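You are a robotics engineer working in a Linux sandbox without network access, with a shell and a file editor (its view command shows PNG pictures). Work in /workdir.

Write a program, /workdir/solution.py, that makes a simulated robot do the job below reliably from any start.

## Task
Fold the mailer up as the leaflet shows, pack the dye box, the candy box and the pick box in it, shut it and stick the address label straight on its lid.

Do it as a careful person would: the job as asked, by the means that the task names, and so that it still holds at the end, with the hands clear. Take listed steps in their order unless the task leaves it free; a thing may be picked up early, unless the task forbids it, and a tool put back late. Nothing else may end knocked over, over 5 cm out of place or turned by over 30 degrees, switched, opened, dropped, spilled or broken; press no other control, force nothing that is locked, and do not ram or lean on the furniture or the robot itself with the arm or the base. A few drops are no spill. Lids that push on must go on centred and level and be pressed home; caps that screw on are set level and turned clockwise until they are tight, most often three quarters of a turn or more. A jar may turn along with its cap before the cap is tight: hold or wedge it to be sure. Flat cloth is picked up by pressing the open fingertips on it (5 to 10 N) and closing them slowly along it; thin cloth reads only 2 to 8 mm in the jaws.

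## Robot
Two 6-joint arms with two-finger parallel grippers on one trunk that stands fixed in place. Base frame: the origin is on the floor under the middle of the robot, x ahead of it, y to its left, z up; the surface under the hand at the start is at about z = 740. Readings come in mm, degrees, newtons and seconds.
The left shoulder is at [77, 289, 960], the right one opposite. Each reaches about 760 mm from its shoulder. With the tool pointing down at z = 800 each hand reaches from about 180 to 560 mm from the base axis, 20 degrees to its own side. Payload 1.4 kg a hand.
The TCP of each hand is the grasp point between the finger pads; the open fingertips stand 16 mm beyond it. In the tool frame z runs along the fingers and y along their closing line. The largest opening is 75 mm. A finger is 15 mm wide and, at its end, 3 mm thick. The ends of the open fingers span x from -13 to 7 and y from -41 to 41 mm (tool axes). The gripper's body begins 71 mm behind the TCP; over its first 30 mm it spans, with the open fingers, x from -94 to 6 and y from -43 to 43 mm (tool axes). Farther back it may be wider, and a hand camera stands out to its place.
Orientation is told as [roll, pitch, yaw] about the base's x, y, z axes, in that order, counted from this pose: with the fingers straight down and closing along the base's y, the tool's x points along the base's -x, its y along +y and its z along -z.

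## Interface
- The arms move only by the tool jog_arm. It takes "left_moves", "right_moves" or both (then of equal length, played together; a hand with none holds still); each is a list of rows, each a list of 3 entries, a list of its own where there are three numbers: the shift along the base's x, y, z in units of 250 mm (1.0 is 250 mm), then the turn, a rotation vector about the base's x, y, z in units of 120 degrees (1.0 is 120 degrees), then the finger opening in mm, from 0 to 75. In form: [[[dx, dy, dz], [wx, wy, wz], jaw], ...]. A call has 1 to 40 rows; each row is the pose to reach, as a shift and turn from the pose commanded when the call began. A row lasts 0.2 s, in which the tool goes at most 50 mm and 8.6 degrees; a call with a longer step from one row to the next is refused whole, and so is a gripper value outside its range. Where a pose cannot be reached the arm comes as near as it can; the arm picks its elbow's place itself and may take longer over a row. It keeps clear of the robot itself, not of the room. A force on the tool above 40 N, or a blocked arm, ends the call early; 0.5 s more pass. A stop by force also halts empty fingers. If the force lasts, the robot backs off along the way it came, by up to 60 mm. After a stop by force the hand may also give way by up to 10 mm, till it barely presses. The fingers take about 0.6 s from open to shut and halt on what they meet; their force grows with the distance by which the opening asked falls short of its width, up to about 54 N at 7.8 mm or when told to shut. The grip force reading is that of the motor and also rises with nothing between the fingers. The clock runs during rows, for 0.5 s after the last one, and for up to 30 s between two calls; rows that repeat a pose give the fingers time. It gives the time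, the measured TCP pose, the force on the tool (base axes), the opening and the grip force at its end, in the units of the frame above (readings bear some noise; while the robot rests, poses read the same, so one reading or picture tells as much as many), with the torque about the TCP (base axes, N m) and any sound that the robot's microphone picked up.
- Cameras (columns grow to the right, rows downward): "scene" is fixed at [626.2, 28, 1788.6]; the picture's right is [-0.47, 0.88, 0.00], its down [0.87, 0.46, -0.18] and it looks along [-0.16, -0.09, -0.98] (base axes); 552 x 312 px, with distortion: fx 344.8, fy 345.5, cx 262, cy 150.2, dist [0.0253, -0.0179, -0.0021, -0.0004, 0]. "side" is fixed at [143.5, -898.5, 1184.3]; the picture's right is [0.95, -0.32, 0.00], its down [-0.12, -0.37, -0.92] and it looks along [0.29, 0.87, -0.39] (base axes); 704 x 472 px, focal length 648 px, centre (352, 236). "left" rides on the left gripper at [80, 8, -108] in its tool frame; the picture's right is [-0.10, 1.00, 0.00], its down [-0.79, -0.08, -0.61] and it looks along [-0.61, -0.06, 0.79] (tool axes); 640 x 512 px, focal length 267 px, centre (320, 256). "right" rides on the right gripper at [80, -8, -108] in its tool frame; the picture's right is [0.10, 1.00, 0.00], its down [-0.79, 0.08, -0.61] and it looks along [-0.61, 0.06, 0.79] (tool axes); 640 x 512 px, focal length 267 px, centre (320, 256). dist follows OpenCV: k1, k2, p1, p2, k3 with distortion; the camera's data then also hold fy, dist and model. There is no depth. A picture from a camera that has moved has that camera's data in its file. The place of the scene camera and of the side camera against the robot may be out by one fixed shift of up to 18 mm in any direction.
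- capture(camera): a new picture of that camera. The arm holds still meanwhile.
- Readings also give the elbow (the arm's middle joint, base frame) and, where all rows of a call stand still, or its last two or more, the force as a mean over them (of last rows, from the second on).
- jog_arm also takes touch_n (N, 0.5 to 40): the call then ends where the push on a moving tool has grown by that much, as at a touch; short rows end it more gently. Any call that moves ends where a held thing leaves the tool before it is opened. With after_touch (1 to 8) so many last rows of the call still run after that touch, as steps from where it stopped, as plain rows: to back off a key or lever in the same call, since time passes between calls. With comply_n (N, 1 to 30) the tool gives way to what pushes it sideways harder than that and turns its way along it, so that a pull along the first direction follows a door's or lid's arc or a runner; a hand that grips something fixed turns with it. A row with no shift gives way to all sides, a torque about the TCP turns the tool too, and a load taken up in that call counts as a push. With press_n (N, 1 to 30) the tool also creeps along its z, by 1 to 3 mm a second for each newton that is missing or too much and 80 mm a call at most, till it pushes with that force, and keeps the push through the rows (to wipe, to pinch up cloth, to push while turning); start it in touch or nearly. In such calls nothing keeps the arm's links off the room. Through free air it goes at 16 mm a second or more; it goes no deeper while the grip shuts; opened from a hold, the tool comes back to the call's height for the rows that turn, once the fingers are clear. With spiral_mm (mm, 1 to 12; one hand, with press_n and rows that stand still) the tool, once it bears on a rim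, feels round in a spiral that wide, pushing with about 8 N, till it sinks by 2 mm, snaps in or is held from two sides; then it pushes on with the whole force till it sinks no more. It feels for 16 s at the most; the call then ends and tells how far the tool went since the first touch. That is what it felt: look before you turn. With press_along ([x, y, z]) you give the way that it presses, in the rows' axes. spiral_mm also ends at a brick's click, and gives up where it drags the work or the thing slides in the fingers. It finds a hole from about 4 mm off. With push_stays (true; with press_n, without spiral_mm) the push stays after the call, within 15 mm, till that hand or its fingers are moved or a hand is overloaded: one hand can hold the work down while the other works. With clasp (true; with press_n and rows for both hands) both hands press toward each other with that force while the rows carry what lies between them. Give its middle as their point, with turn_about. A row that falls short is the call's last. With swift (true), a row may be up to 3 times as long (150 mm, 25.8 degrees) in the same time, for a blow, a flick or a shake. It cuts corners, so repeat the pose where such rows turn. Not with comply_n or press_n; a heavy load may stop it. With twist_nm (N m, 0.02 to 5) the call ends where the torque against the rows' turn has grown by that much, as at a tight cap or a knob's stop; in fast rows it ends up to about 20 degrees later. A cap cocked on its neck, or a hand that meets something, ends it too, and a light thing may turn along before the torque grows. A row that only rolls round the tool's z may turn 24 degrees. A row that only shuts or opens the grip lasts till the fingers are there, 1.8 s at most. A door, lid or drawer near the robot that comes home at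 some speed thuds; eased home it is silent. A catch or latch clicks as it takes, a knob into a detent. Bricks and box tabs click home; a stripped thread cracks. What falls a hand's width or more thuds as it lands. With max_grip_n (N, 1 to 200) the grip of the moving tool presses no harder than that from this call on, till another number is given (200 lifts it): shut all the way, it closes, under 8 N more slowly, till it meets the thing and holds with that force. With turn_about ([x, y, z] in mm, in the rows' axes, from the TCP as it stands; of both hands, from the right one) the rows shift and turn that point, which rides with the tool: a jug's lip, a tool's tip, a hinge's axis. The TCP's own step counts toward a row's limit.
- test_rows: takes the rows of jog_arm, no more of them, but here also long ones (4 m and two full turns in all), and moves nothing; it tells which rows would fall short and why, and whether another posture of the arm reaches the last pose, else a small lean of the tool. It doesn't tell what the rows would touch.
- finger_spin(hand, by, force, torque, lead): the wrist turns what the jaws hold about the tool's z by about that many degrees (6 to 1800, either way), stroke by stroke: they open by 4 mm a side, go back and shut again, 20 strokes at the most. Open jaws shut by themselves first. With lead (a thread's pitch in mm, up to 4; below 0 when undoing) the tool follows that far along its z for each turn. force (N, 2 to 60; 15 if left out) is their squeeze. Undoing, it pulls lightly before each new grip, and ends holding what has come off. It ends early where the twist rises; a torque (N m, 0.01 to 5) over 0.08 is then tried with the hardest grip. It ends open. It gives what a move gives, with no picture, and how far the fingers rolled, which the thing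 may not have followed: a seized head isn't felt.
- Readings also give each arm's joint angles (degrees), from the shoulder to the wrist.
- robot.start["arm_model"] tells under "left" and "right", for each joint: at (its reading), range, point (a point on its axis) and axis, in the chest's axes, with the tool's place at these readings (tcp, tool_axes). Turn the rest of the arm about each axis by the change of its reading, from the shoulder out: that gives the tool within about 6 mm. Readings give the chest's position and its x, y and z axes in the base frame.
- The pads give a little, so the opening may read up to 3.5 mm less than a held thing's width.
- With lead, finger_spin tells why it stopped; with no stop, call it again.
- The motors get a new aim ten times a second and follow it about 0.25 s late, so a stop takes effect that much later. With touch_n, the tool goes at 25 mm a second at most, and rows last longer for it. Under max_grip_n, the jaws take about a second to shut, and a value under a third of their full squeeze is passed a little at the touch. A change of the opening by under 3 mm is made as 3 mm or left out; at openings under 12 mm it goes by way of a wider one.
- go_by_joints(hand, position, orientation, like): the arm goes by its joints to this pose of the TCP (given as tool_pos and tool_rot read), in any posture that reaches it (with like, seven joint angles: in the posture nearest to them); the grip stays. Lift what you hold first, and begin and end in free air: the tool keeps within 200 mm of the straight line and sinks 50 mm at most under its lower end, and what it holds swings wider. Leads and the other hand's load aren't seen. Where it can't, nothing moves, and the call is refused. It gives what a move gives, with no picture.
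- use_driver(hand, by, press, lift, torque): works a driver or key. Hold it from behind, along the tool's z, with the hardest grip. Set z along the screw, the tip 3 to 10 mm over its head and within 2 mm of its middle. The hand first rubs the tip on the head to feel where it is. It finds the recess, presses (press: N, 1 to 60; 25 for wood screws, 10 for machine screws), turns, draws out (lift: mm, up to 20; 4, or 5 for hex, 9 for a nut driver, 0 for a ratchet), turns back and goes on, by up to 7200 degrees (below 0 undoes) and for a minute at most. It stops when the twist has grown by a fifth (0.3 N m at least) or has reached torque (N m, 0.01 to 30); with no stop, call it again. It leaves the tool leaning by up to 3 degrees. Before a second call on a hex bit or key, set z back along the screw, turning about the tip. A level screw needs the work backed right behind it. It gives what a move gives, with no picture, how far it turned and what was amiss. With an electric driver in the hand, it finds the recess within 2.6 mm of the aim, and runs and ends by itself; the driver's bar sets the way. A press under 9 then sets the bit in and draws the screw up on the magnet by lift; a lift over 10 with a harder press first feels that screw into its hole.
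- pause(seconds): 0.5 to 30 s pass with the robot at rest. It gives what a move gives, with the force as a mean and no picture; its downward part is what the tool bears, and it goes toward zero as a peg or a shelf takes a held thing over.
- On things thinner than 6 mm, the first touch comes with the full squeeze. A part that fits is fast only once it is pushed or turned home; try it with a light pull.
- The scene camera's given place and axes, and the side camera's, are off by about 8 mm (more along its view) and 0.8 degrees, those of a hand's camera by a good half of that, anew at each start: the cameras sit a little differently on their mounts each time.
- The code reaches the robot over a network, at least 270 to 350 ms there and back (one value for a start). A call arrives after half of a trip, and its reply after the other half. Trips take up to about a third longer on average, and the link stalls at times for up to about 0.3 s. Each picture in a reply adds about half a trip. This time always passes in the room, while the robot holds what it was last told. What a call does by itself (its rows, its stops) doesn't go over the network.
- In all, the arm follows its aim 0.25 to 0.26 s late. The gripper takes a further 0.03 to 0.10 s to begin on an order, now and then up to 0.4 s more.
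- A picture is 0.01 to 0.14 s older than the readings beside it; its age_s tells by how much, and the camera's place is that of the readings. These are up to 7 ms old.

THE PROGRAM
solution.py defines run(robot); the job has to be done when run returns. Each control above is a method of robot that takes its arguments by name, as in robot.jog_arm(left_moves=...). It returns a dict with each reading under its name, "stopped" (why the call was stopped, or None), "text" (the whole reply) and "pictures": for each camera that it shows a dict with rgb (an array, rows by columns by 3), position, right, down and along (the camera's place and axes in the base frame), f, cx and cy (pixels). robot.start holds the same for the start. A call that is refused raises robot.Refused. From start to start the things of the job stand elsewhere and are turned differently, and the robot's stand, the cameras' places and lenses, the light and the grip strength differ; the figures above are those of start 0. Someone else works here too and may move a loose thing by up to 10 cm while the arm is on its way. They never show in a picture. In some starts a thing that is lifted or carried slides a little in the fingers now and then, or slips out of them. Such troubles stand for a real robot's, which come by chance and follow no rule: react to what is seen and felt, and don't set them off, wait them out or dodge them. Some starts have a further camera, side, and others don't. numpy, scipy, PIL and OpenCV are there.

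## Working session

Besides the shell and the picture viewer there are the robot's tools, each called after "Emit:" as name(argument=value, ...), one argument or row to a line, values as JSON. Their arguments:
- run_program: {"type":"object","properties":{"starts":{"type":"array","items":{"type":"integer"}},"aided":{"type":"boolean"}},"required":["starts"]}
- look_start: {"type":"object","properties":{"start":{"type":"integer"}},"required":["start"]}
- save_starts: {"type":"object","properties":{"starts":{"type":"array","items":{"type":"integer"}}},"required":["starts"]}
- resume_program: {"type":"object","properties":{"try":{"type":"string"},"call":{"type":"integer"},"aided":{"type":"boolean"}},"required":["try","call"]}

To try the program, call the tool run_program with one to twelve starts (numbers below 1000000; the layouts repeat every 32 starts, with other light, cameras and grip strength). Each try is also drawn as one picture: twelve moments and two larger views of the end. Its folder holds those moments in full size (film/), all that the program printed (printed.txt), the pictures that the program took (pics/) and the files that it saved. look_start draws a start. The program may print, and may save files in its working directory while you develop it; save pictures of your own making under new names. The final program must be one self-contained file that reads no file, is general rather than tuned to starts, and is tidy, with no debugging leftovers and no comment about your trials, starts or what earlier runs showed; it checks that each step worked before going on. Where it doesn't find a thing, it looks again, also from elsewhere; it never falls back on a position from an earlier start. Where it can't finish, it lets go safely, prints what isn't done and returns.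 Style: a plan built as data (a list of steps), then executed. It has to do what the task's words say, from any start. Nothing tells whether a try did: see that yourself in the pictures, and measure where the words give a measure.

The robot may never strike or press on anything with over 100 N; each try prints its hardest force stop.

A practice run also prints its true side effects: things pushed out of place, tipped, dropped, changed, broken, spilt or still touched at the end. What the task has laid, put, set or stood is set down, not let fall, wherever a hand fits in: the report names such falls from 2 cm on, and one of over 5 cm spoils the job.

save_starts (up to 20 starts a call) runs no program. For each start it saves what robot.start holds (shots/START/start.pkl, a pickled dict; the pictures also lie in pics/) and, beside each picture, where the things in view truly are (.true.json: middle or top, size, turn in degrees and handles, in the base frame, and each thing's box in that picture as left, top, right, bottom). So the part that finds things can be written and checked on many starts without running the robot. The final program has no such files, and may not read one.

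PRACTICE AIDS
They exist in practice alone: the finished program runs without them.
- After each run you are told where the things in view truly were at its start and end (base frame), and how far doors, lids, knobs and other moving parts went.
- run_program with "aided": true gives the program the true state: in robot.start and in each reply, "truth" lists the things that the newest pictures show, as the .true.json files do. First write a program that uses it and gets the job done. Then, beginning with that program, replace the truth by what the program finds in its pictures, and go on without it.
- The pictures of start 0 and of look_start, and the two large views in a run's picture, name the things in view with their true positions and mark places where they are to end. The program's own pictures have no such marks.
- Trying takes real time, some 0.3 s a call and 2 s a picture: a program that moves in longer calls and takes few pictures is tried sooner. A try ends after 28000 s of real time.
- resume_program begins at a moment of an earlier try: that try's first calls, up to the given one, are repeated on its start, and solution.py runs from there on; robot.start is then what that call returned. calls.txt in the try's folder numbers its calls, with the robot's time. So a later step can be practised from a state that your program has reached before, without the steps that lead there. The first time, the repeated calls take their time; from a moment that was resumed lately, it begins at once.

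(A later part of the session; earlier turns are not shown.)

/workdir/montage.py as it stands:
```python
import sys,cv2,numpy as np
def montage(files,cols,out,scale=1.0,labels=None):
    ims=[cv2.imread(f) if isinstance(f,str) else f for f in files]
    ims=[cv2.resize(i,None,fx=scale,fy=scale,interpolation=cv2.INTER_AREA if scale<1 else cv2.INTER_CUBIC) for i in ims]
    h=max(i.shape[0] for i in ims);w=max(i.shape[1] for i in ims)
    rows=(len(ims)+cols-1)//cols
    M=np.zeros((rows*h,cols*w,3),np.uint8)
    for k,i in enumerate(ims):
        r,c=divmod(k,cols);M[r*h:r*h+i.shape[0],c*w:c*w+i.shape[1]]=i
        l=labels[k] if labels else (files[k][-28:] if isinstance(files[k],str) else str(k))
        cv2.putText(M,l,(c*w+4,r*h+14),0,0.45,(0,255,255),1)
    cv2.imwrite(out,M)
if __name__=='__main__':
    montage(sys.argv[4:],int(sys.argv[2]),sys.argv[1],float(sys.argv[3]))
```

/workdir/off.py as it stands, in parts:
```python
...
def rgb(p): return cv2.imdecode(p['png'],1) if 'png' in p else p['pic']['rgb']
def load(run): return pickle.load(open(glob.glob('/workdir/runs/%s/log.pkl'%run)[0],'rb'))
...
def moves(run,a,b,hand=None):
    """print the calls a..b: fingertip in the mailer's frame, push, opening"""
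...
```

```bash
cd /workdir; cat src/j_pack.py src/k_shut.py src/l_label.py src/z_plan.py
```

```text
# ---------------------------------------------------------------- the boxes

PACKING_LEANS = (15, 22, 30)


def box_grip(name, lean, flip=0):
    """The open fingers round a box, in the box's frame."""
    return Spot((0, 0, 5), rz(flip) @ ry(lean) @ rz(90), BOXES[name][1] + 20).raised()


def box_demand(job, hand, name, grip, avoid):
    outline, card = dense([rectangle(*BOXES[name])], 30), job.mailer.surface()
    standing = card[card[:, 2] > TABLE + 30]
    return Demand(job, done_by(hand, [grip, grip.shifted(z=70)]), outline, outline * 1.3, avoid, standing if len(standing) else None)


def others(job, name):
    return [box_outline(other, place) for other, place in job.boxes.items() if other != name]


def nearest_hand(job, place):
    return job.rig.left if place.y > 0 else job.rig.right


def look_for_box(job, hand, name):
    """Finds a box anew from close by, or else from farther up."""
    last = job.boxes[name]
    for distance, radius in ((230, 130), (340, 260)):
        view = job.picture_of(hand, last, 0, distance)
        view.hide(job.mailer.polygons() if job.angle("back wall") > 45 else [], 2)
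        place = find_box([view], name, Chart.around(last, radius, 2.5))
        if place:
            job.boxes[name] = place
            if place.distance(last) < 60:
                return
            return look_for_box(job, hand, name)
    raise Trouble(f"the {name} is not to be found")


def box_way(hand, grip, here, goal):
    """Places from here to a goal, turning the way round that the wrist allows, and the joints' least leeway on it."""
    short = wrap(goal.yaw - here.yaw)
    ways = [[Frame(*values) for values in np.linspace((here.x, here.y, here.yaw), (goal.x, goal.y, here.yaw + turn), 10)]
            for turn in (short, short - math.copysign(360, short))]
    return max(((way, min(2, *(hand.leeway([grip], place) for place in way))) for way in ways), key=lambda choice: choice[1])


def move_box(job, hand, name, grip, goal, floor=0):
    """Picks a box up and sets it down on the table, or on something so high in the mailer. Tells whether it came along."""
    width, shut, over = BOXES[name][1], replace(grip, grip=0), 95 if floor else 28
    with hand.working_in(job.boxes[name]):
        hand.travel(grip.shifted(z=80))
        hand.go(grip.shifted(z=26), rest=1)
        hand.go(grip, speed=40, rest=1)
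        hand.go(shut, rest=6, max_grip_n=18)
        if abs(hand.opening - width + 1) < 5:
            hand.go(shut.shifted(z=over), speed=80)
    held = abs(hand.opening - width + 1) < 5
    with hand.working_in(goal):
        if held and floor:
            hand.travel(shut.shifted(z=over), 150)
        elif held:
            hand.follow([hand.command(shut.shifted(z=over), place) for place in box_way(hand, grip, job.boxes[name], goal)[0]], speed=150)
        for spot, speed in ((shut.shifted(z=floor + 8), 80), (shut.shifted(z=floor).pressing(2), 20)):
            held = held and hand.opening > width - 6
            if held:
                hand.go(spot, speed=speed, rest=1)
    job.boxes[name] = Frame(*hand.true_pose()[0][:2], goal.yaw)
    hand.grip(width + 8, max_grip_n=200)
    hand.nudge((0, 0, max(100 - floor, 40)), speed=100)
    return held


def rake(job, hand, name):
    """Draws a far box toward the shoulder with the fingertips."""
    frame = facing(hand, job.boxes[name])
    behind = frame.to_local(box_outline(name, job.boxes[name]))[:, 1].max() + 16
    pull = np.clip(math.hypot(frame.x - 60, frame.y - 300 * hand.side) - 450, 50, 130) + 16
    spots = [Spot((0, behind, 4), rx(lean), 36).raised() for lean in range(10, 46, 3)]
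    spot = next((spot for spot in spots if hand.leeway([spot, spot.shifted(z=40)], frame) > 2), spots[-1])
    with hand.working_in(frame):
        hand.travel(spot.shifted(v=-60, z=100))
        hand.go(spot.shifted(z=40), rest=1)
        hand.go(spot, speed=40, rest=1)
        hand.go(spot.shifted(v=-pull), speed=40, rest=1)
        hand.go(spot.shifted(v=14 - pull), spot.shifted(v=14 - pull, z=80), speed=80)
    job.boxes[name] = Frame(*frame.to_base((0, 16 - pull, 0))[:2], job.boxes[name].yaw)


def packing_demands(job, hand, name):
    """What each grip asks by which a box can go straight into the mailer."""
    near = job.table.clear_of(others(job, name))
    return {(lean, flip): box_demand(job, hand, name, box_grip(name, lean, flip), near) for lean in PACKING_LEANS for flip in (0, 180)}


def best_parking(job, hand, name, area):
    """A grip on a box and a place for it outside an area, from where it can be packed; None if it is too far to take."""
    here, near, outside = job.boxes[name], job.table.clear_of(others(job, name)), job.table.clear_of(area)
    grips = [box_grip(name, lean, flip) for lean in range(-40, 41, 10) for flip in (0, 180)]
    takes = sorted(((demand.cost(here) + 20 * (1 - grip.turn[2, 2]), grip, demand) for grip in grips
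                    for demand in [box_demand(job, hand, name, grip, near)] if demand.margins(here)[0] > 2), key=lambda take: take[0])
    if not takes:
        return None
    packing, outline, options = packing_demands(job, hand, name), dense([rectangle(*BOXES[name])], 30), []
    for x, y in corners(np.arange(job.table.front + 35, 700, 15), hand.side * np.arange(60, 520, 15)):
        crossing = job.table.room(np.linspace((here.x, here.y), (x, y), 12)).min()
        for place in [Frame(x, y, yaw) for yaw in range(0, 180, 30) if crossing > 25 and outside(vec((x, y))) > 15]:
            points = place.to_base(outline)
            spare = min(outside(points).min() + 10, near(points).min() - 8, job.table.room(points).min(), job.table.inset(points).min())
            if spare > 5:
                cost = min(demand.cost(place) for (lean, _), demand in packing.items() if lean != PACKING_LEANS[1])
                options.append((cost + max(0, 30 - spare) ** 2 / 8 + max(0, 60 - crossing) ** 2 / 20 + place.distance(here) / 40, place))
    if not options:
        raise Trouble(f"there is no room for the {name}")
    choices = [(cost + taking + demand.cost(turned), grip, turned) for cost, place in sorted(options, key=lambda option: option[0])[:80]
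               for taking, grip, demand in takes[:8] for turned in (place, Frame(place.x, place.y, place.yaw + 180))]
    return min(sorted(choices, key=lambda choice: choice[0])[:100],
               key=lambda choice: choice[0] - 10 * box_way(hand, choice[1], here, choice[2])[1])[1:]


def park_box(job, name, area):
    """Sees to it that a box lies outside an area and ready to be packed. Returns the hand that reaches it."""
    hand, outside, parked = nearest_hand(job, job.boxes[name]), job.table.clear_of(area), False
    rest(hand.other)
    for _ in range(8):
        look_for_box(job, hand, name)
        place = job.boxes[name]
        ready = max(demand.margins(place).min() for demand in packing_demands(job, hand, name).values()) > 1.5
        if parked or ready and outside(dense([box_outline(name, place)])).min() > 0:
            return hand
        choice = best_parking(job, hand, name, area)
        if choice:
            parked = move_box(job, hand, name, *choice)
        else:
            rake(job, hand, name)
    raise Trouble(f"the {name} cannot be set aside")


def work_area(job, spots):
    """Polygons that cover the blank's way to its place for the work at these spots, and the low hands in all the later work."""
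    free, rig = job.table.clear_of([]), job.rig
    standing = job.mailer.changed(**{"front wall": 90, "back wall": 90})
    stages = [(spots, None), (front_wall_work(rig.right), None), (ear_work(job), None), (roll_work(rig.right), standing),
              (roll_work(rig.left), standing.changed(**{"right outer wall": 90}))]
    area, place = [], job.mailer
    for work, mailer in stages:
        demand = mailer_demand(job, work, mailer, free)
        place = best_station(job, demand, place)
        way = [job.mailer] + route(job, place) if work is spots else [place]
        area += [polygon for each in way for polygon in (mailer or job.mailer).changed((each.x, each.y, each.yaw)).polygons()]
        area += [place.to_base(rectangle(24, 24) + point) for point in demand.low]
    return area


def park_boxes(job, area):
    def distance(name):
        place = job.boxes[name]
        return math.hypot(place.x - 60, abs(place.y) - 300)

    for name in sorted(job.boxes, key=distance):
        park_box(job, name, area)
    for hand in job.rig.hands:
        rest(hand)


def pack_box(job, name):
    """Sets a box down in the middle of the mailer, on those already there."""
    for _ in range(4):
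        hand = nearest_hand(job, job.boxes[name])
        rest(hand.other)
        job.look(hand, BEFORE)
        rest(hand)
        hand = park_box(job, name, [job.mailer.to_base(rectangle(300, 170))])
        demands = packing_demands(job, hand, name)
        lean, flip = min(demands, key=lambda grip: demands[grip].cost(job.boxes[name]) + grip[0] / 10)
        goal = Frame(*job.mailer.to_base((0, -2, 0))[:2], job.mailer.yaw - flip)
        packed = move_box(job, hand, name, box_grip(name, lean, flip), goal, 2 * HALF + BOX_HEIGHT * len(job.packed))
        rest(hand)
        if packed:
            job.packed.append(name)
            del job.boxes[name]
            return
    raise Trouble(f"the {name} does not get into the mailer")


def packing_work(job):
    grip = box_grip("dye box", PACKING_LEANS[0])
    return [(hand, grip.shifted(z=height)) for hand in job.rig.hands for height in (20, 90)]


# ---------------------------------------------------------------- shutting the lid

LID_HINGE = vec(0, 59, 71.6)
LID_LENGTH = 114.4


def wing_push(angle, lid=59.0, radius=40):
    """One finger behind the standing lid, the other against the back of a wing."""
    across = np.interp(angle, (0, 90, 150), (3.4, 2, HALF))
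    u, v = vec(92.5, lid) + radius * polar(-angle) + across * polar(90 - angle)
    jaw = max(0, lid + HALF + np.interp(angle, (100, 135), (12, 0)) - v)
    return Spot((u, v, 138), ry(68) @ rz(90), jaw, (-np.interp(angle, (0, 90, 160), (0, 5, 3)), 0, 0), -1)


def flap_hold(flap, lid, jaw=0):
    """The fingers on both faces of the tuck flap. Both angles count from upright, toward the robot."""
    return Spot(LID_HINGE + (45, 0, 0) + rx(lid) @ (0, 0, LID_LENGTH) + rx(flap) @ (0, 0, 36), rx(flap) @ ry(45) @ rz(90), jaw)


def flap_push(angle, lid, above=0):
    """One finger behind the lid, the other on top of the folded flap."""
    point = rx(angle) @ (0, HALF, 44)
    jaw = HALF + np.interp(angle, (60, 110), (8, 0)) - point[1]
    tip = LID_HINGE + (25, 0, 0) + rx(lid) @ (point + (0, 0, LID_LENGTH + above + 2.5))
    return Spot(tip, rx(lid) @ ry(25) @ rz(90), jaw, (0, 0, -np.interp(angle, (50, 100, 150), (0, 9, 7))), -1)


def tucking(lid, flap, back, radius, force=0, spare=0, above=0):
    """One finger on the lid so far from the flap's crease, the other on the flap, which they keep folded."""
    along = polar(lid + 90)
    crease = LID_HINGE[1:] + LID_LENGTH * along
    on_flap = crease + radius * polar(lid + flap + 90) + HALF * polar(lid + flap)
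    span = crease - back * along + (HALF + spare) * polar(lid) - on_flap
    turn = rx(math.degrees(math.atan2(span[1], span[0]))) @ ry(12 + 13 * max(0, 1 - lid / 40)) @ rz(90)
    return Spot((10, on_flap[0], on_flap[1] + above), turn, np.hypot(*span), (0, 0, -force), -1)


def on_lid(lid, v, force, back):
    return Spot((10, v, 74 + (59 - v) * math.tan(math.radians(90 - lid))), rx(back) @ ry(12) @ rz(90), 72, (0, 0, -force), 1)


def closing_work(job):
    left, right = job.rig.hands
    each = [ON_FRONT, wing_push(-12, radius=80), wing_push(-22), wing_push(158)]
    shutting = [flap_hold(0, 0).backed(60), flap_hold(78, -20), flap_push(60, 0, 25), tucking(0, 90, 0, 44, above=20),
                tucking(67, 112, 43, 36)]
    return packing_work(job) + done_by(left, each) + done_by(right, each + shutting) + labelling_work(job)


def lid_lean(job):
    return job.angle("lid") + job.angle("back wall") - 90


@contextmanager
def held_by_front(job, hand):
    """The hand holds the mailer by its front wall meanwhile."""
    rest(hand.other)
    job.look(hand, BEFORE, {"lid": (-15, 25)})
    take_wall(hand, ON_FRONT, 85)
    yield
    release_wall(hand)


def fold_wing(job, hand):
    crease = f"{hand.name} lid wing"
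    with held_by_front(job, hand.other):
        for _ in range(4):
            job.look(hand, BESIDE, {"lid": (-15, 25), crease: (-15, 110)})
            angle = job.angle(crease)
            if angle > 84:
                rest(hand)
                return
            lid = 59 - 66.4 * math.tan(math.radians(lid_lean(job)))
            start = wing_push(angle - 12, lid, 85)
            hand.travel(start)
            hand.go(wing_push(angle - 22, lid), speed=80, rest=1)
            hand.go(*[wing_push(turned, lid) for turned in np.linspace(angle - 10, 90, 8)], speed=40, rest=1)
            hand.go(*[wing_push(turned, lid) for turned in np.linspace(100, 160, 7)], speed=30, rest=8)
            hand.go(*[wing_push(turned, lid) for turned in np.linspace(160, 70, 7)], wing_push(60, lid, 70), speed=50, rest=1)
            hand.nudge((0, 0, 60), speed=120)
            job.mailer.angles[crease] = 88
        raise Trouble(f"the {crease} does not stay folded")


def fold_flap(job):
    hand = job.rig.right
    with held_by_front(job, hand.other):
        for _ in range(5):
            job.look(hand, BESIDE, {"lid": (-15, 25), "tuck flap": (-15, 110)})
            lid, flap = lid_lean(job), job.angle("tuck flap")
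            if flap > 78:
                rest(hand)
                return
            if flap < 45:
                around = flap_hold(lid + flap, lid, 44)
                hand.travel(around.backed(70))
                hand.go(around, speed=80, rest=1)
                hand.pinch(flap_hold(lid + flap, lid))
                hand.go(*[flap_hold(*angles) for angles in np.linspace((lid + flap, lid), (78, lid - 20), 8)], rest=8)
                hand.go(*[flap_hold(*angles) for angles in np.linspace((78, lid - 20), (52, 0), 4)])
                hand.grip(30)
                hand.go(flap_hold(52, 0, 30).backed(70))
                job.mailer.angles["tuck flap"] = 58
            else:
                hand.travel(flap_push(flap, lid, 50))
                hand.go(flap_push(flap, lid, 25))
                hand.go(*[flap_push(turned, lid) for turned in np.linspace(flap, 150, 10)], speed=30, rest=6)
                hand.go(*[flap_push(turned, lid) for turned in np.linspace(150, 70, 7)], flap_push(70, lid, 40), speed=60)
                job.mailer.angles["tuck flap"] = 84
        raise Trouble("the tuck flap does not stay folded")


def shut_lid(job):
    """Brings the lid down with its flap held folded, so that the flap goes in behind the front wall."""
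    hand = job.rig.right
    rest(hand.other)
    job.look(hand, BESIDE, {"lid": (-15, 60), "tuck flap": (60, 110)})
    first = lid_lean(job)
    hand.travel(tucking(first, 90, 0, 44, spare=10, above=50))
    hand.go(tucking(first, 90, 0, 44, spare=10, above=15))
    hand.go(tucking(first, 100, 10, 44, 3, 8), tucking(first, 108, 17, 44, 5, 4), tucking(first, 113, 20, 44, 5), speed=30, rest=2)
    hand.go(*[tucking(lid, 113, 20 + 0.35 * lid, 44 - 0.1 * lid, 5) for lid in np.linspace(first, 55, 7)], speed=40, rest=1)
    hand.go(*[tucking(lid, 112, 20 + 0.35 * lid, 44 - 0.12 * lid, 5) for lid in (61, 67)], speed=30, rest=1)
    hand.go(on_lid(68, -5, 5, 15), speed=30, rest=1)
    hand.go(on_lid(80, -10, 5, 5), on_lid(90, -12, 14, 0), speed=30, rest=3)
    hand.nudge((0, 0, 60), speed=120)
    job.mailer.angles.update({"lid": 90, "tuck flap": 90})
    job.look(hand, BESIDE, {"lid": (20, 95)})
    if job.angle("lid") < 85:
        raise Trouble("the lid does not stay shut")


# ---------------------------------------------------------------- the label

LID_TOP = 72
ON_LABEL = Spot((34, 12, LID_TOP), ry(25))


def label_hold(lean, jaw=0, peeled=0):
    """The fingers on both faces of the label's free corner, in the label's frame."""
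    tip = vec(16, 0, LABEL_HEIGHT) + ry(-peeled) @ (vec(18, -16, 0) + rx(lean) @ (0, 0, 15))
    return Spot(tip, ry(-peeled) @ rx(lean) @ rz(90), jaw)


def label_on_lid(above, jaw=0, back=0):
    """The same hold, with the label over the middle of the lid."""
    return Spot(vec(34, -20 - back, LID_TOP + above) + rx(68) @ (0, 0, 15), rx(68) @ rz(90), jaw)


def labelling_work(job):
    return done_by(job.rig.right, [label_on_lid(1), label_on_lid(60, back=40)], ON_LABEL)


def look_for_label(job, hand):
    """Finds the label on its feeder anew from close by, or else from farther up."""
    last = job.label
    for distance, radius in ((200, 130), (300, 260)):
        view = job.picture_of(hand, last, LABEL_HEIGHT, distance)
        place = find_label([view], Chart.around(last, radius, 2.0))
        if place:
            job.label = place
            return look_for_label(job, hand) if place.distance(last) > 50 else None
    raise Trouble("the label is not to be found")


def take_label(job):
    """Pinches the label's free corner and peels it off the feeder."""
    hand = job.rig.right
    rest(hand.other)
    look_for_label(job, hand)

    def spots(lean):
        around = label_hold(lean, 44)
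        return [around.shifted(v=-40, z=70), around.shifted(v=-35), around, label_hold(lean, peeled=20)]

    lean = max(range(40, 76, 5), key=lambda lean: min(hand.leeway(spots(lean), job.label), 8) - abs(lean - 55) / 10)
    with hand.working_in(job.label):
        hand.travel(spots(lean)[0])
        hand.go(spots(lean)[1], rest=1)
        hand.go(label_hold(lean, 44), speed=50, rest=2)
        hand.go(label_hold(lean), rest=6, max_grip_n=200)
        hand.go(label_hold(lean, peeled=10), label_hold(lean, peeled=20).shifted(z=4), speed=10, spin=10, rest=2)
        hand.go(label_hold(lean, peeled=20).shifted(z=25), label_hold(lean).shifted(v=-20, z=90), speed=30)


def stick_label(job):
    """Lays the label on the lid. The left hand holds it down while the right one draws out from under it."""
    left, right = job.rig.hands
    job.look(left, BEFORE.shifted(z=60))
    rest(left)
    right.travel(label_on_lid(100), 120)
    right.go(label_on_lid(55), speed=60, rest=3)
    right.go(label_on_lid(8), speed=20, rest=2)
    right.go(label_on_lid(1).pressing(2), speed=20, rest=4)
    with held_down(left, ON_LABEL.pressing(10)):
        right.go(label_on_lid(3, 10), rest=4)
        right.go(label_on_lid(13, 10, 25), speed=20, rest=2)
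        right.go(label_on_lid(60, 10, 40))
    rest(right)


def press_label(job):
    hand = job.rig.right
    job.look(hand, BEFORE.shifted(z=60))
    spots = [Spot((u, v, LID_TOP + 1), rx(10)) for v in (0, 32, -32) for u in (0, 32, -32)]
    hand.travel(spots[0].shifted(z=50))
    for spot in spots:
        hand.go(spot.shifted(z=14), speed=80)
        hand.go(spot.shifted(z=4), spot.pressing(9), speed=40, rest=3)
        hand.go(spot.shifted(z=14), speed=80)
    rest(hand)


# ---------------------------------------------------------------- the plan

PLAN = [
    ("look round", survey, ()),
    ("lay the blank out", lay_out, ()),
    ("fold the right back ear", fold_back_ear, ("right",)),
    ("crease the right inner wall", crease_inner_wall, ("right",)),
    ("fold the left back ear", fold_back_ear, ("left",)),
    ("crease the left inner wall", crease_inner_wall, ("left",)),
    ("crease the front wall", crease_front_wall, ()),
    ("fold the front wall", fold_front_wall, ()),
    ("fold the right front ear", fold_front_ear, ("right",)),
    ("fold the left front ear", fold_front_ear, ("left",)),
    ("raise the back wall", raise_back_wall, ()),
    ("roll the right wall", fold_right_wall, ()),
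    ("roll the left wall", fold_left_wall, ()),
    ("pack the pick box", pack_box, ("pick box",)),
    ("pack the candy box", pack_box, ("candy box",)),
    ("pack the dye box", pack_box, ("dye box",)),
    ("fold the right wing", fold_wing, ("right",)),
    ("fold the left wing", fold_wing, ("left",)),
    ("fold the tuck flap", fold_flap, ()),
    ("shut the lid", shut_lid, ()),
    ("take the label", take_label, ()),
    ("stick the label on", stick_label, ()),
    ("press the label down", press_label, ()),
]


def let_go(job):
    """Opens the fingers a little and takes both hands up, clear of the work."""
    for hand in job.rig.hands:
        for _ in range(3):
            try:
                hand.aim = hand.reading()
                hand.nudge((0, 0, 4), speed=20, max_grip_n=200)
                hand.leave(min(75, hand.opening + 28), np.clip(180 - hand.spot().tip[2], 1, 70))
                rest(hand)
                break
            except Trouble as trouble:
                print(f"While letting go: {trouble}")


def perform(job, title, action, arguments, attempts=3):
    """Does one step of the plan, and begins it anew if it goes wrong. Tells whether it is done."""
    for _ in range(attempts):
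        try:
            action(job, *[getattr(job.rig, argument, argument) for argument in arguments])
            return True
        except Trouble as trouble:
            print(f"Could not {title}: {trouble}")
            let_go(job)
    return False


def run(robot):
    job = Job(robot)
    for index, step in enumerate(PLAN):
        if not perform(job, *step):
            print("Not done:", ", ".join(title for title, _, _ in PLAN[index:]))
            return
```

```bash
cd /workdir; cat off.py; cat ed.py; cat runs/114_start25/printed.txt | tail -20; sed -n '378,400p' runs/114_start25/calls.txt | cut -c1-220
```

```text
"""offline helpers (development only)"""
import sys,pickle,glob,time
sys.path.insert(0,'/workdir')
import numpy as np,cv2,job,truths
from job import *
from montage import montage
np.set_printoptions(precision=1,suppress=True,linewidth=200)
class Fake:
    class Refused(Exception): pass
    def __init__(s,read): s.start=read
    def capture(s,camera): return {**s.p['read'],'pictures':{camera:{'rgb':rgb(s.p),**s.p['pic']}}}
def rgb(p): return cv2.imdecode(p['png'],1) if 'png' in p else p['pic']['rgb']
def load(run): return pickle.load(open(glob.glob('/workdir/runs/%s/log.pkl'%run)[0],'rb'))
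def rig_of(L=None,m=None,cal=True):
    read=L['pics'][0]['read'] if L else pickle.load(open('/workdir/shots/28/start.pkl','rb'))
    rig=Rig(Fake(read),m or Mailer())
    if L and 'cal' in L and cal:
        for h in rig.hands: h.calibration=Calibration(h.side,L['cal'][h.name]);h.wood=L.get('wood',{}).get(h.name)
    return rig
def view_of(rig,p):
    rig.robot.p=p;return rig.shoot(getattr(rig,p['cam'],None))
def true_blank(s):
    t=truths.truth(s%32)['mailer'];return Mailer(*t['centre'][:2],t['yaw'])
def drawn(view,polys,col=(0,255,255),im=None,s=1):
    if im is None:
        im=view.rgb[...,::-1].copy();im[view.open==0]//=2;im=cv2.resize(im,None,fx=s,fy=s,interpolation=cv2.INTER_CUBIC)
    for p in polys:
        o=view.outline(p)
        if len(o): cv2.polylines(im,[(((o+.5)*s-.5)*8).astype(np.int32)],True,col,1,cv2.LINE_AA,3)
    return im
def survey108(s):
    L=load('108_start%d'%s);L['cal'],b=pickle.load(open('/workdir/v/cal108.pkl','rb'))[s];b=Mailer(*b);rig=rig_of(L,b)
    return rig,b,[view_of(rig,p) for p in L['pics'] if p['cam']!='scene']
def state(run,i):
    j,i,n,T=pickle.load(open(glob.glob('/workdir/states/%s_%02d_*.pkl'%(run,i))[0],'rb'));j.rig.robot=Fake(j.rig.last);return j
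def angles(p): return {t['name'][7:]:t['now'] for t in p['truth'] or [] if t['name'].startswith('mailer ') and 'now' in t}
def moves(run,a,b,hand=None):
    """print the calls a..b: fingertip in the mailer's frame, push, opening"""
    L=load(run);rig=rig_of(L);ms=L['moves']
    for k,m in enumerate(ms):
        if a<=m['n']<=b:
            looks=[l for l in L['looks'] if L['pics'][l['pic']]['n']<m['n']]
            fr=looks[-1]['seen'] if looks else HOME;rig.last=m['read'];nxt=ms[min(k+1,len(ms)-1)];s=''
            for h in rig.hands:
                moved=k==0 or np.abs(vec(*m['read'][h.name+'_tool_pos'])-ms[k-1]['read'][h.name+'_tool_pos']).max()>.5 or abs(m['read'][h.name+'_opening']-ms[k-1]['read'][h.name+'_opening'])>.5
                if (hand is None and moved) or h.name==hand:
                    h.frame=fr;h.aim=nxt['aim'][h.name];sp=h.spot()
                    s+=' %s tip %s jaw %.1f push %s F %s'%(h.name[0],sp.tip.round(1),h.opening,h.push().round(),vec(*m['read'][h.name+'_contact_force']).round())
            print(m['n'],'%.0f'%m['read']['time'],[w for w in m['where'] if w.split(':')[0] not in('go','follow','send','call')][-1],s,m['read'].get('heard') or '',str(m['read']['stopped'] or '')[:40])
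def show_looks(run,pics,out='v/a.png',cols=2,scale=.8):
    L=load(run);rig=rig_of(L);ims=[]
    for i in pics:
        p=L['pics'][i];v=view_of(rig,p);ls=[l for l in L['looks'] if l['pic']==i]
        ims.append(drawn(v,(ls[0]['seen'] if ls else p['mailer']).polygons()) if p['cam'] in('left','right') else v.rgb[...,::-1].copy())
    montage(ims,cols,out,scale,['%d n%d %s'%(i,L['pics'][i]['n'],L['pics'][i]['cam']) for i in pics])
def looks(run):
    L=load(run)
    print(' | '.join('%d n%d %.2f '%(l['pic'],L['pics'][l['pic']]['n'],l['share'])+' '.join('%s %.0f/%.0f'%(''.join(w[0] for w in n.split()),l['seen'].angles[n],angles(L['pics'][l['pic']]).get(n,np.nan)) for n in l['spans']) for l in L['looks']))
def sub(f,a,b):
    f='/workdir/src/'+f;s=open(f).read();assert s.count(a)==1,(f,s.count(a),a);open(f,'w').write(s.replace(a,b,1))
def between(f,a,b,new):
    f='/workdir/src/'+f;s=open(f).read();i=s.index(a);k=s.index(b,i+1) if b else len(s);open(f,'w').write(s[:i]+new+s[k:])
0 survey n47 t74 M 383,-58,-89 d2,-1,-1 
1 lay_out n67 t122 M 383,-58,-89 d2,-1,-1 
2 fold_back_ear n126 t239 M 384,-57,-87 d2,-1,-0 RBE=87
3 crease_inner_wall n140 t265 M 383,-60,-87 d3,-3,-1 RIW=18
4 fold_back_ear n200 t384 M 381,-55,-90 d3,-1,-0 LBE=87
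5 crease_inner_wall n214 t409 M 378,-54,-91 d2,-1,0 LIW=19
6 crease_front_wall n234 t454 M 384,-51,-90 d3,0,-0 FW=28
7 fold_front_wall n278 t574 M 368,-35,-98 d3,-0,-1 RFE=-23 FW=86
8 fold_front_ear n296 t621 M 368,-38,-98 d3,-3,-1 RFE=88 LFE=-23
9 fold_front_ear n312 t665 M 368,-36,-97 d4,-1,-0 LFE=88
10 raise_back_wall n333 t706 M 365,-37,-97 d-1,-1,-0 RBE=90 LBE=91 BW=86
11 fold_right_wall n350 t742 M 391,-43,-92 d1,-3,-0 
12 fold_left_wall n381 t803 M 383,-30,-90 d-12,10,0 RWT=81 ROW=90 RIW=99 LFE=74
Could not pack the pick box: the right hand was stopped: stopped in row 6 (right hand): the arm was blocked (forearm on something outside); the commanded pose is now the measured one
   n 393 ['pack_box:1947', 'move_box:1837', 'go:367']
Could not pack the pick box: the pick box is not to be found
   n 410 ['pack_box:1943', 'park_box:1896', 'look_for_box:1807']
FAILED 13 n 420 RuntimeError('step') []
end M 391,-31,-87 d1,-2,0 RFE=90 RWT=80 ROW=90 LIW=98 RIW=99 LWT=81 RBE=90 LOW=90 LBE=90 LFE=90 BW=89 FW=89 real 1115
378 797.1 s jog_arm
379 799.0 s jog_arm
380 800.6 s jog_arm
381 802.6 s jog_arm
382 805.2 s jog_arm
383 805.5 s capture
384 807.8 s jog_arm
385 809.8 s jog_arm
386 810.1 s capture
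387 813.4 s jog_arm
388 814.9 s jog_arm
389 816.7 s jog_arm
390 820.5 s jog_arm
391 822.6 s jog_arm
392 830.3 s jog_arm
393 832.2 s jog_arm
394 832.5 s capture
395 833.7 s jog_arm
396 835.5 s jog_arm
397 836.8 s jog_arm
398 837.8 s go_by_joints
399 838.9 s jog_arm
400 840.9 s jog_arm
```

```bash
cd /workdir; cat src/d_view2.py; grep -n "^def \|^class \|^[A-Z_]* =" src/d_view.py
```

```text
# ---------------------------------------------------------------- the table, the boxes and the label

BOX_HEIGHT = 16
BOXES = {"pick box": (90, 45), "candy box": (80, 50), "dye box": (85, 52)}
LABEL, LABEL_HEIGHT = 95, 75
CLUTTER = 75        # what stands on the table is taken to be this high
TRUNK = 150.0       # the robot's own foot reaches this far ahead


def wood_colour(views, blank):
    """Red, blue and light of the table round the blank, as one camera shows them."""
    chart = Chart(cell=8.0)
    shape = chart.draw(blank.polygons())
    ring = cv2.dilate(shape, np.ones((11, 11))) > cv2.dilate(shape, np.ones((5, 5)))
    pixels = [np.dstack([chart.lay(view, image) for image in (view.red, view.blue, view.light)])
              [ring & (chart.lay(view, view.open) > 0.9)] for view in views]
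    return np.median(np.vstack(pixels), axis=0)


def tints(view):
    """How much redder, bluer and lighter than the table each pixel is."""
    return view.red - view.wood[0], view.blue - view.wood[1], view.light / view.wood[2]


def bare(view):
    """Pixels that show the table or the card."""
    red, blue, light = tints(view)
    return ((np.abs(red - 0.06) < 0.19) & (np.abs(blue + 0.02) < 0.21) & (light > 0.25)) | (view.card > 0)


def box_colour(view, name):
    red, blue, light = tints(view)
    return {"pick box": (red > 0.15) & (blue < -0.2), "candy box": (red < -0.28) & (blue < 0.2),
            "dye box": (red > -0.2) & (red < 0.3) & (blue > 0.38) & (light > 0.3)}[name]


def find_box(views, name, chart):
    """A box that lies on the table, known by its size, its colour and the eye printed on it: its place, or None."""
    length, width = BOXES[name]
    table = chart.merge(views, bare, BOX_HEIGHT - 4)
    other = chart.merge(views, lambda view: ~bare(view), BOX_HEIGHT - 4)
    colour = chart.merge(views, lambda view: box_colour(view, name), BOX_HEIGHT - 4)
    eye = chart.merge(views, lambda view: tints(view)[1] > 0.22, BOX_HEIGHT)
    top = [rectangle(length + 2, width + 2)]
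    layers = [(other, 1, top, []), (np.minimum(2 * colour, 1), 0.6, top, []), (table, 0.8, [rectangle(length + 26, width + 26)], top),
              (np.minimum(1.5 * eye, 1), 0.5, [rectangle(20, 20) + (0.27 * length, 0, 0)], [])]
    place, _ = chart.match(layers, range(0, 360, 6))
    place, shares = chart.match(layers, place.yaw + np.arange(-4, 5, 2))
    return place if (shares > (0.55, 0.3, 0.45, 0.35)).all() else None


def find_label(views, chart):
    """The label on its feeder: its place (v points from its free end to the feeder), or None."""
    def white(view):
        _, blue, light = tints(view)
        return cv2.morphologyEx(((blue > 0.27) & (light > 0.65)).astype(np.uint8), cv2.MORPH_CLOSE, np.ones((7, 7)))

    paper = chart.merge(views, white, LABEL_HEIGHT)
    dark = chart.merge(views, lambda view: (tints(view)[2] < 0.55) & ~bare(view), LABEL_HEIGHT)
    sheet = [rectangle(LABEL, LABEL)]
    layers = [(paper, 1, sheet, []), (paper, -1, [rectangle(LABEL + 24, LABEL + 24)], sheet),
              (dark, 0.6, [rectangle(120, 118, shift=35)], sheet)]
    place, _ = chart.match(layers, range(-138, -41, 6))
    place, (inside, outside, feeder) = chart.match(layers, place.yaw + np.arange(-4, 4.1, 0.5))
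    return place if inside - outside > 0.45 and feeder > 0.35 else None


def signed_distance(mask, cell):
    return ((ndimage.distance_transform_edt(mask) - ndimage.distance_transform_edt(mask == 0)) * cell).astype(np.float32)


def box_outline(name, place, margin=0):
    return place.to_base(rectangle(BOXES[name][0] + 2 * margin, BOXES[name][1] + 2 * margin))


class Table:
    """Where the table top is and what stands on it, apart from the mailer and the boxes."""

    def __init__(self, views, blank, boxes, label):
        self.chart = chart = Chart()
        free = (chart.merge(views, bare) > 0.4) | (cv2.dilate(chart.draw(blank.polygons()), np.ones((3, 3))) > 0)
        pieces, _ = ndimage.label(ndimage.binary_opening(free, np.ones((3, 3))))
        free = pieces == np.bincount(pieces.ravel())[1:].argmax() + 1
        self.front = max(TRUNK, np.median([row[cells].min() for row, cells in zip(chart.x, free) if cells.sum() > 50]))
        top = np.zeros(free.shape, np.uint8)
        cv2.fillConvexPoly(top, cv2.convexHull(cv2.findNonZero((free & (chart.x >= self.front)).astype(np.uint8))), 1)
        loose = chart.draw([box_outline(name, place, 15) for name, place in boxes.items()])
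        covered = ndimage.binary_closing(ndimage.binary_erosion(top, iterations=3) & ~free & (loose == 0), np.ones((6, 6)))
        feeder = chart.draw([label.to_base(rectangle(LABEL, LABEL)), label.to_base(rectangle(120, 118, shift=35))])
        self.taken = ndimage.binary_opening(covered, np.ones((5, 5))) | (feeder > 0)
        self.to_things, self.to_edge = signed_distance(~self.taken, chart.cell), signed_distance(top, chart.cell)

    def clutter(self):
        """Points on top of what stands on the table."""
        points = np.dstack([self.chart.x, self.chart.y, np.full_like(self.chart.x, TABLE + CLUTTER)])
        return points[::7, ::7][self.taken[::7, ::7]]

    def clear_of(self, polygons):
        """A function that tells how far points are from these polygons."""
        distances = signed_distance(self.chart.draw(polygons) == 0, self.chart.cell)
        return lambda points: sample(distances, self.chart.index(points), 500.0) if polygons else np.full(len(points), 500.0)

    def room(self, points):
        """How far these points are from the nearest thing that stands on the table."""
        return sample(self.to_things, self.chart.index(points), 500.0)

    def inset(self, points):
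        """How far within the table's edge these points are."""
        return sample(self.to_edge, self.chart.index(points), -100.0)
5:def sample(image, pixels, fill=0.0):
12:class View:
104:def fit(views, mailer, spread, place_spread=None, creases=(), names=tuple(PANELS), reaches=(8, 4, 2.5)):
142:def edge_support(view, mailer, names):
157:def scan_crease(views, mailer, name, low, high):
171:def locate(views, mailer, spans, far=False):
194:class Chart:
245:def find_blank(views):
254:def align(view, blank):
```

```bash
cd /workdir; python3 -c "
from off import *
moves('114_start25',376,396)
L=load('114_start25')
print([(i,p['n'],p['cam']) for i,p in enumerate(L['pics']) if p['n']>370])
m=[m for m in L['moves'] if m['n']==393][0]
print(m['read'])
"; ls runs/114_start25/film | head -20; cat src/d_view.py | sed -n 1,105p
```

```text
376 792 anchor:474   
377 795 travel:397  l tip [380.3 -66.2 197.8] jaw 36.2 push [-1. -2.  7.] F [-3. -0. -2.]  
378 797 carry:1269  l tip [381.6 -69.2 197.8] jaw 36.2 push [-1. -0.  7.] F [-3. -2. -1.] r tip [ 86.7 -21.4  51.8] jaw 8.6 push [-1.  1. -6.] F [ 2.  0. -1.]  
379 799 grip:400  r tip [ 87.7 -23.7  50.2] jaw 29.7 push [ 0. -0. -3.] F [ 4.  2. -2.]  
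380 801 nudge:403  r tip [ 85.5 -43.  104.6] jaw 29.7 push [ 3. -6.  5.] F [ 1. -1. -2.]  
381 803 travel:397  r tip [299.6 -48.6 203.3] jaw 29.7 push [ -1.  -7. -10.] F [-2.  0. -1.]  
382 805 travel:397  r tip [  48.7 -120.5  172. ] jaw 0.0 push [ 0.  1. -3.] F [-2. -2. -2.]  
384 808 travel:397  r tip [308.9 -53.1 201.1] jaw 0.0 push [-1. -7. -4.] F [-1. -1. -1.]  
385 810 travel:397  r tip [ 316.  -104.2  103.1] jaw 74.9 push [ -0.  -2. -14.] F [1. 2. 2.]  
387 813 travel:397  r tip [ 309.3 -127.    89.8] jaw 65.0 push [ -0.   0. -12.] F [ 2. -1. -0.]  
388 815 move_box:1823  r tip [ 310.9 -129.8   37.3] jaw 65.0 push [  0.   4. -29.] F [0. 0. 2.]  
389 817 move_box:1824  r tip [ 309.3 -128.4   12. ] jaw 65.0 push [  1.   4. -40.] F [-1. -1.  2.]  
390 820 move_box:1825  r tip [ 309.8 -129.7   11.4] jaw 43.7 push [  1.   4. -35.] F [0. 0. 0.]  
391 823 move_box:1827  r tip [ 310.1 -124.3  105.6] jaw 43.7 push [ -1.  -1. -12.] F [-1. -0. -2.]  
392 830 travel:397  r tip [  2.6  -3.  105.8] jaw 43.7 push [-3.  4. -9.] F [1. 0. 1.]  
393 832 move_box:1837  r tip [-17.8  28.9  65.2] jaw 43.7 push [0. 0. 0.] F [ 0. -0. -1.]  stopped in row 6 (right hand): the arm w
395 834 nudge:403  l tip [371.2 -49.9 200.4] jaw 36.2 push [-0. -0.  4.] F [-0.  1. -2.]  
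396 836 grip:400  l tip [371.3 -50.1 200.5] jaw 64.3 push [-0.  0.  4.] F [-1. -0. -2.]  
[(60, 383, 'right'), (61, 386, 'right'), (62, 394, 'scene'), (63, 405, 'right'), (64, 408, 'right'), (65, 410, 'right'), (66, 411, 'scene'), (67, 421, 'scene'), (68, 422, 'side')]
{'stopped': 'stopped in row 6 (right hand): the arm was blocked (forearm on something outside); the commanded pose is now the measured one', 'time': 832.2, 'left_tool_pos': [326.8, 344.2, 953.0], 'left_tool_rot': [-0.1, 0.7, 0.0], 'left_contact_force': [-1.2, 0.2, 0.2], 'left_ft_torque': [0.01, 0.03, -0.02], 'left_opening': 36.2, 'left_gripper_force': 0.0, 'left_joint angles': [-8.1, 10.0, 0.0, 100.0, 70.7, 90.0, -8.1], 'left_elbow': [124.9, 309.2, 1220.0], 'right_tool_pos': [413.9, -13.6, 821.3], 'right_tool_rot': [-4.7, -22.0, 92.7], 'right_contact_force': [0.3, -0.3, -1.2], 'right_ft_torque': [0.09, -0.15, 0.03], 'right_opening': 43.7, 'right_gripper_force': 14.5, 'right_joint angles': [37.8, 37.7, 0.0, 91.0, 34.3, 75.0, -51.7], 'right_elbow': [203.8, -188.9, 1169.0], "right joints allow a turn about the tool's z of": [180.0, -60.0], 'the right forearm leant on something, up to 19 N': '', 'chest position': [-0.0, 0.2, 960.0], 'chest axes': [[1.0, 0.0, 0.0], [0.0, 1.0, 0.0], [0.0, 0.0, 1.0]], 'stops so far': 1, 'stopped in row 6 (right hand)': 'the arm was blocked (forearm on something outside); the commanded pose is now the measured one'}
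00_0s.png
01_35s.png
02_74s.png
03_115s.png
04_168s.png
05_242s.png
06_303s.png
07_426s.png
08_595s.png
09_733s.png
10_833s.png
11_872s.png


# ---------------------------------------------------------------- pictures

def sample(image, pixels, fill=0.0):
    grid = np.asarray(pixels, np.float32).reshape(len(pixels), -1, 2)
    if not grid.size:
        return np.zeros(pixels.shape[:-1])
    return cv2.remap(image, grid, None, cv2.INTER_LINEAR, borderValue=fill).reshape(pixels.shape[:-1])


class View:
    """A picture, the pose of its camera and what its pixels look like."""

    def __init__(self, picture):
        self.position = vec(*picture["position"])
        self.axes = vec(picture["right"], picture["down"], picture["along"]).T
        self.focal, self.centre = vec(picture["f"], picture.get("fy", picture["f"])), vec(picture["cx"], picture["cy"])
        self.rgb = picture["rgb"]
        if "dist" in picture:
            lens = vec((self.focal[0], 0, self.centre[0]), (0, self.focal[1], self.centre[1]), (0, 0, 1))
            self.rgb = cv2.undistort(self.rgb, lens, vec(*picture["dist"]))
        red, green, blue = cv2.split(cv2.GaussianBlur(self.rgb.astype(np.float32), (0, 0), 0.7) + 3)
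        self.light, self.red, self.blue = green, np.log(red / green), np.log(blue / green)
        self.redness, self.shade = red - 1.7 * green, np.log(green + 8)
        self.card = ((self.red > 0.53) & ((self.blue > -0.6) | (green < 32)) & (red > 22)).astype(np.float32)
        self.open = np.ones_like(self.card)

    def moved(self, change):
        """The same picture with its camera shifted (first three values) and turned (last three)."""
        other = copy.copy(self)
        other.position, other.axes = self.position + change[:3], rotation(change[3:]) @ self.axes
        return other

    def project(self, points):
        local = (points - self.position) @ self.axes
        return local[..., :2] / np.maximum(local[..., 2:], 1) * self.focal + self.centre

    def outline(self, polygon):
        """A polygon in the picture, cut off close before the lens."""
        depth = (polygon - self.position) @ self.axes[:, 2] - 20
        if depth.min() > 0:
            return self.project(polygon)
        kept = []
        for a, b, da, db in zip(polygon, np.roll(polygon, -1, axis=0), depth, np.roll(depth, -1)):
            if da > 0:
                kept.append(a)
            if da * db < 0:
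                kept.append(a + (b - a) * da / (da - db))
        return self.project(np.reshape(kept, (-1, 3)))

    def mask(self, polygons):
        mask = np.zeros(self.card.shape, np.uint8)
        for polygon in polygons:
            pixels = self.outline(polygon)
            if len(pixels):
                cv2.fillPoly(mask, [(pixels * 8).astype(np.int32)], 1, shift=3)
        return mask

    def cover(self, polygons, worth):
        """The sum of the worth of the pixels that the polygons cover."""
        mask = self.mask(polygons)
        return cv2.mean(worth, mask)[0] * cv2.countNonZero(mask)

    def hide(self, solids, margin):
        """Leaves out the pixels that these convex solids hide."""
        mask = np.zeros(self.card.shape, np.uint8)
        for solid in solids:
            points = ((solid[:, None] + solid[None]) / 2).reshape(-1, 3)
            points = points[(points - self.position) @ self.axes[:, 2] > 20]
            if len(points) > 2:
                cv2.fillConvexPoly(mask, cv2.convexHull(self.project(points).astype(np.int32)), 1)
        self.open[cv2.dilate(mask, np.ones((2 * margin + 1,) * 2, np.uint8)) > 0] = 0

    def card_worth(self):
        return (2 * self.card - 1) * self.open

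    def find_rim(self, mailer, names, reach):
        """Matches the outline of the panels against the background with the card's edge in the picture.

        Returns each match's panel, its place on the flat blank, the pixel found and the normal there.
        """
        panels, flat, placed, out = mailer.rim(self.position, names)
        free = np.isinf(mailer.first_hit(self.position, np.vstack([placed + out * 1.5, placed + out * 5])))
        keep = free.reshape(2, -1).all(axis=0) & ((placed - self.position) @ self.axes[:, 2] > 40)
        panels, flat, pixels = panels[keep], flat[keep], self.project(placed[keep])
        normals = self.project(placed[keep] + out[keep]) - pixels
        normals /= np.linalg.norm(normals, axis=1, keepdims=True)
        steps = np.arange(-reach - 3, reach + 3.1, 0.5)
        line = pixels[:, None] + normals[:, None] * steps[:, None]
        redness, card, seen = sample(self.redness, line), sample(self.card, line), sample(self.open, line)
        fall = redness[:, :-2] - redness[:, 2:]
        before, here, after = fall[:, 4:-6], fall[:, 5:-5], fall[:, 6:-4]
        edge = (here >= before) & (here > after) & (here > 6) & (card[:, :-12] > 0.9) & (card[:, 12:] < 0.1)
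        edge &= (seen[:, :-12] > 0.9) & (seen[:, 12:] > 0.9)
        offsets = steps[6:-6] + (before - after) / np.minimum(before + after - 2 * here, -1e-6) / 4
        nearest = np.where(edge, np.abs(offsets), np.inf).argmin(axis=1)
        rows = np.flatnonzero(edge.any(axis=1))
        found = pixels[rows] + normals[rows] * offsets[rows, nearest[rows], None]
        self.sought = int(sample(self.open, pixels).sum())
        return panels[rows], flat[rows], found, normals[rows]


def fit(views, mailer, spread, place_spread=None, creases=(), names=tuple(PANELS), reaches=(8, 4, 2.5)):
    """Fits the cameras, the mailer's place and some of its creases to the card's edges in the pictures.
```

```bash
cd /workdir; python3 -c "
from off import *
L=load('114_start25')
ims=[rgb(L['pics'][i])[...,::-1].copy() for i in (60,61,68)]
s=rgb(L['pics'][62])[...,::-1].copy()
ims.append(cv2.resize(s,None,fx=1.3,fy=1.3))
montage(ims,2,'v/a.png',.9,['60','61','68','62'])
for t in L['pics'][62]['truth']: print(t['name'],t.get('centre'),t.get('yaw'),t.get('now'),t.get('size'))
"
```

```text
mailer [387.0, -27.0, 748.0] -88.0 None [206.0, 118.0, 3.0]
dye box [292.0, 290.0, 748.0] 80.0 None [85.0, 52.0, 16.0]
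mailer inside None -88.0 None [162.0, 91.0]
candy box [541.0, 200.0, 748.0] 72.0 None [80.0, 50.0, 16.0]
pick box [417.0, -6.0, 803.0] 92.0 None [90.0, 45.0, 16.0]
address label [562.0, -318.0, 815.0] -86.0 None [95.0, 95.0, 0.0]
mailer back wall [450.0, -25.0, 776.0] None 89.2 None
mailer lid [462.0, -25.0, 868.0] None 0.5 None
mailer front wall [332.0, -28.0, 790.0] None 89.2 None
mailer left wall top [393.0, 73.0, 819.0] None 81.2 None
mailer left inner wall [389.0, 69.0, 785.0] None 98.2 None
mailer left back ear [421.0, 74.0, 778.0] None 89.5 None
mailer left outer wall [389.0, 77.0, 783.0] None 89.7 None
mailer left front ear [356.0, 72.0, 786.0] None 89.5 None
mailer right wall top [398.0, -127.0, 819.0] None 80.5 None
mailer right inner wall [394.0, -123.0, 785.0] None 98.8 None
```

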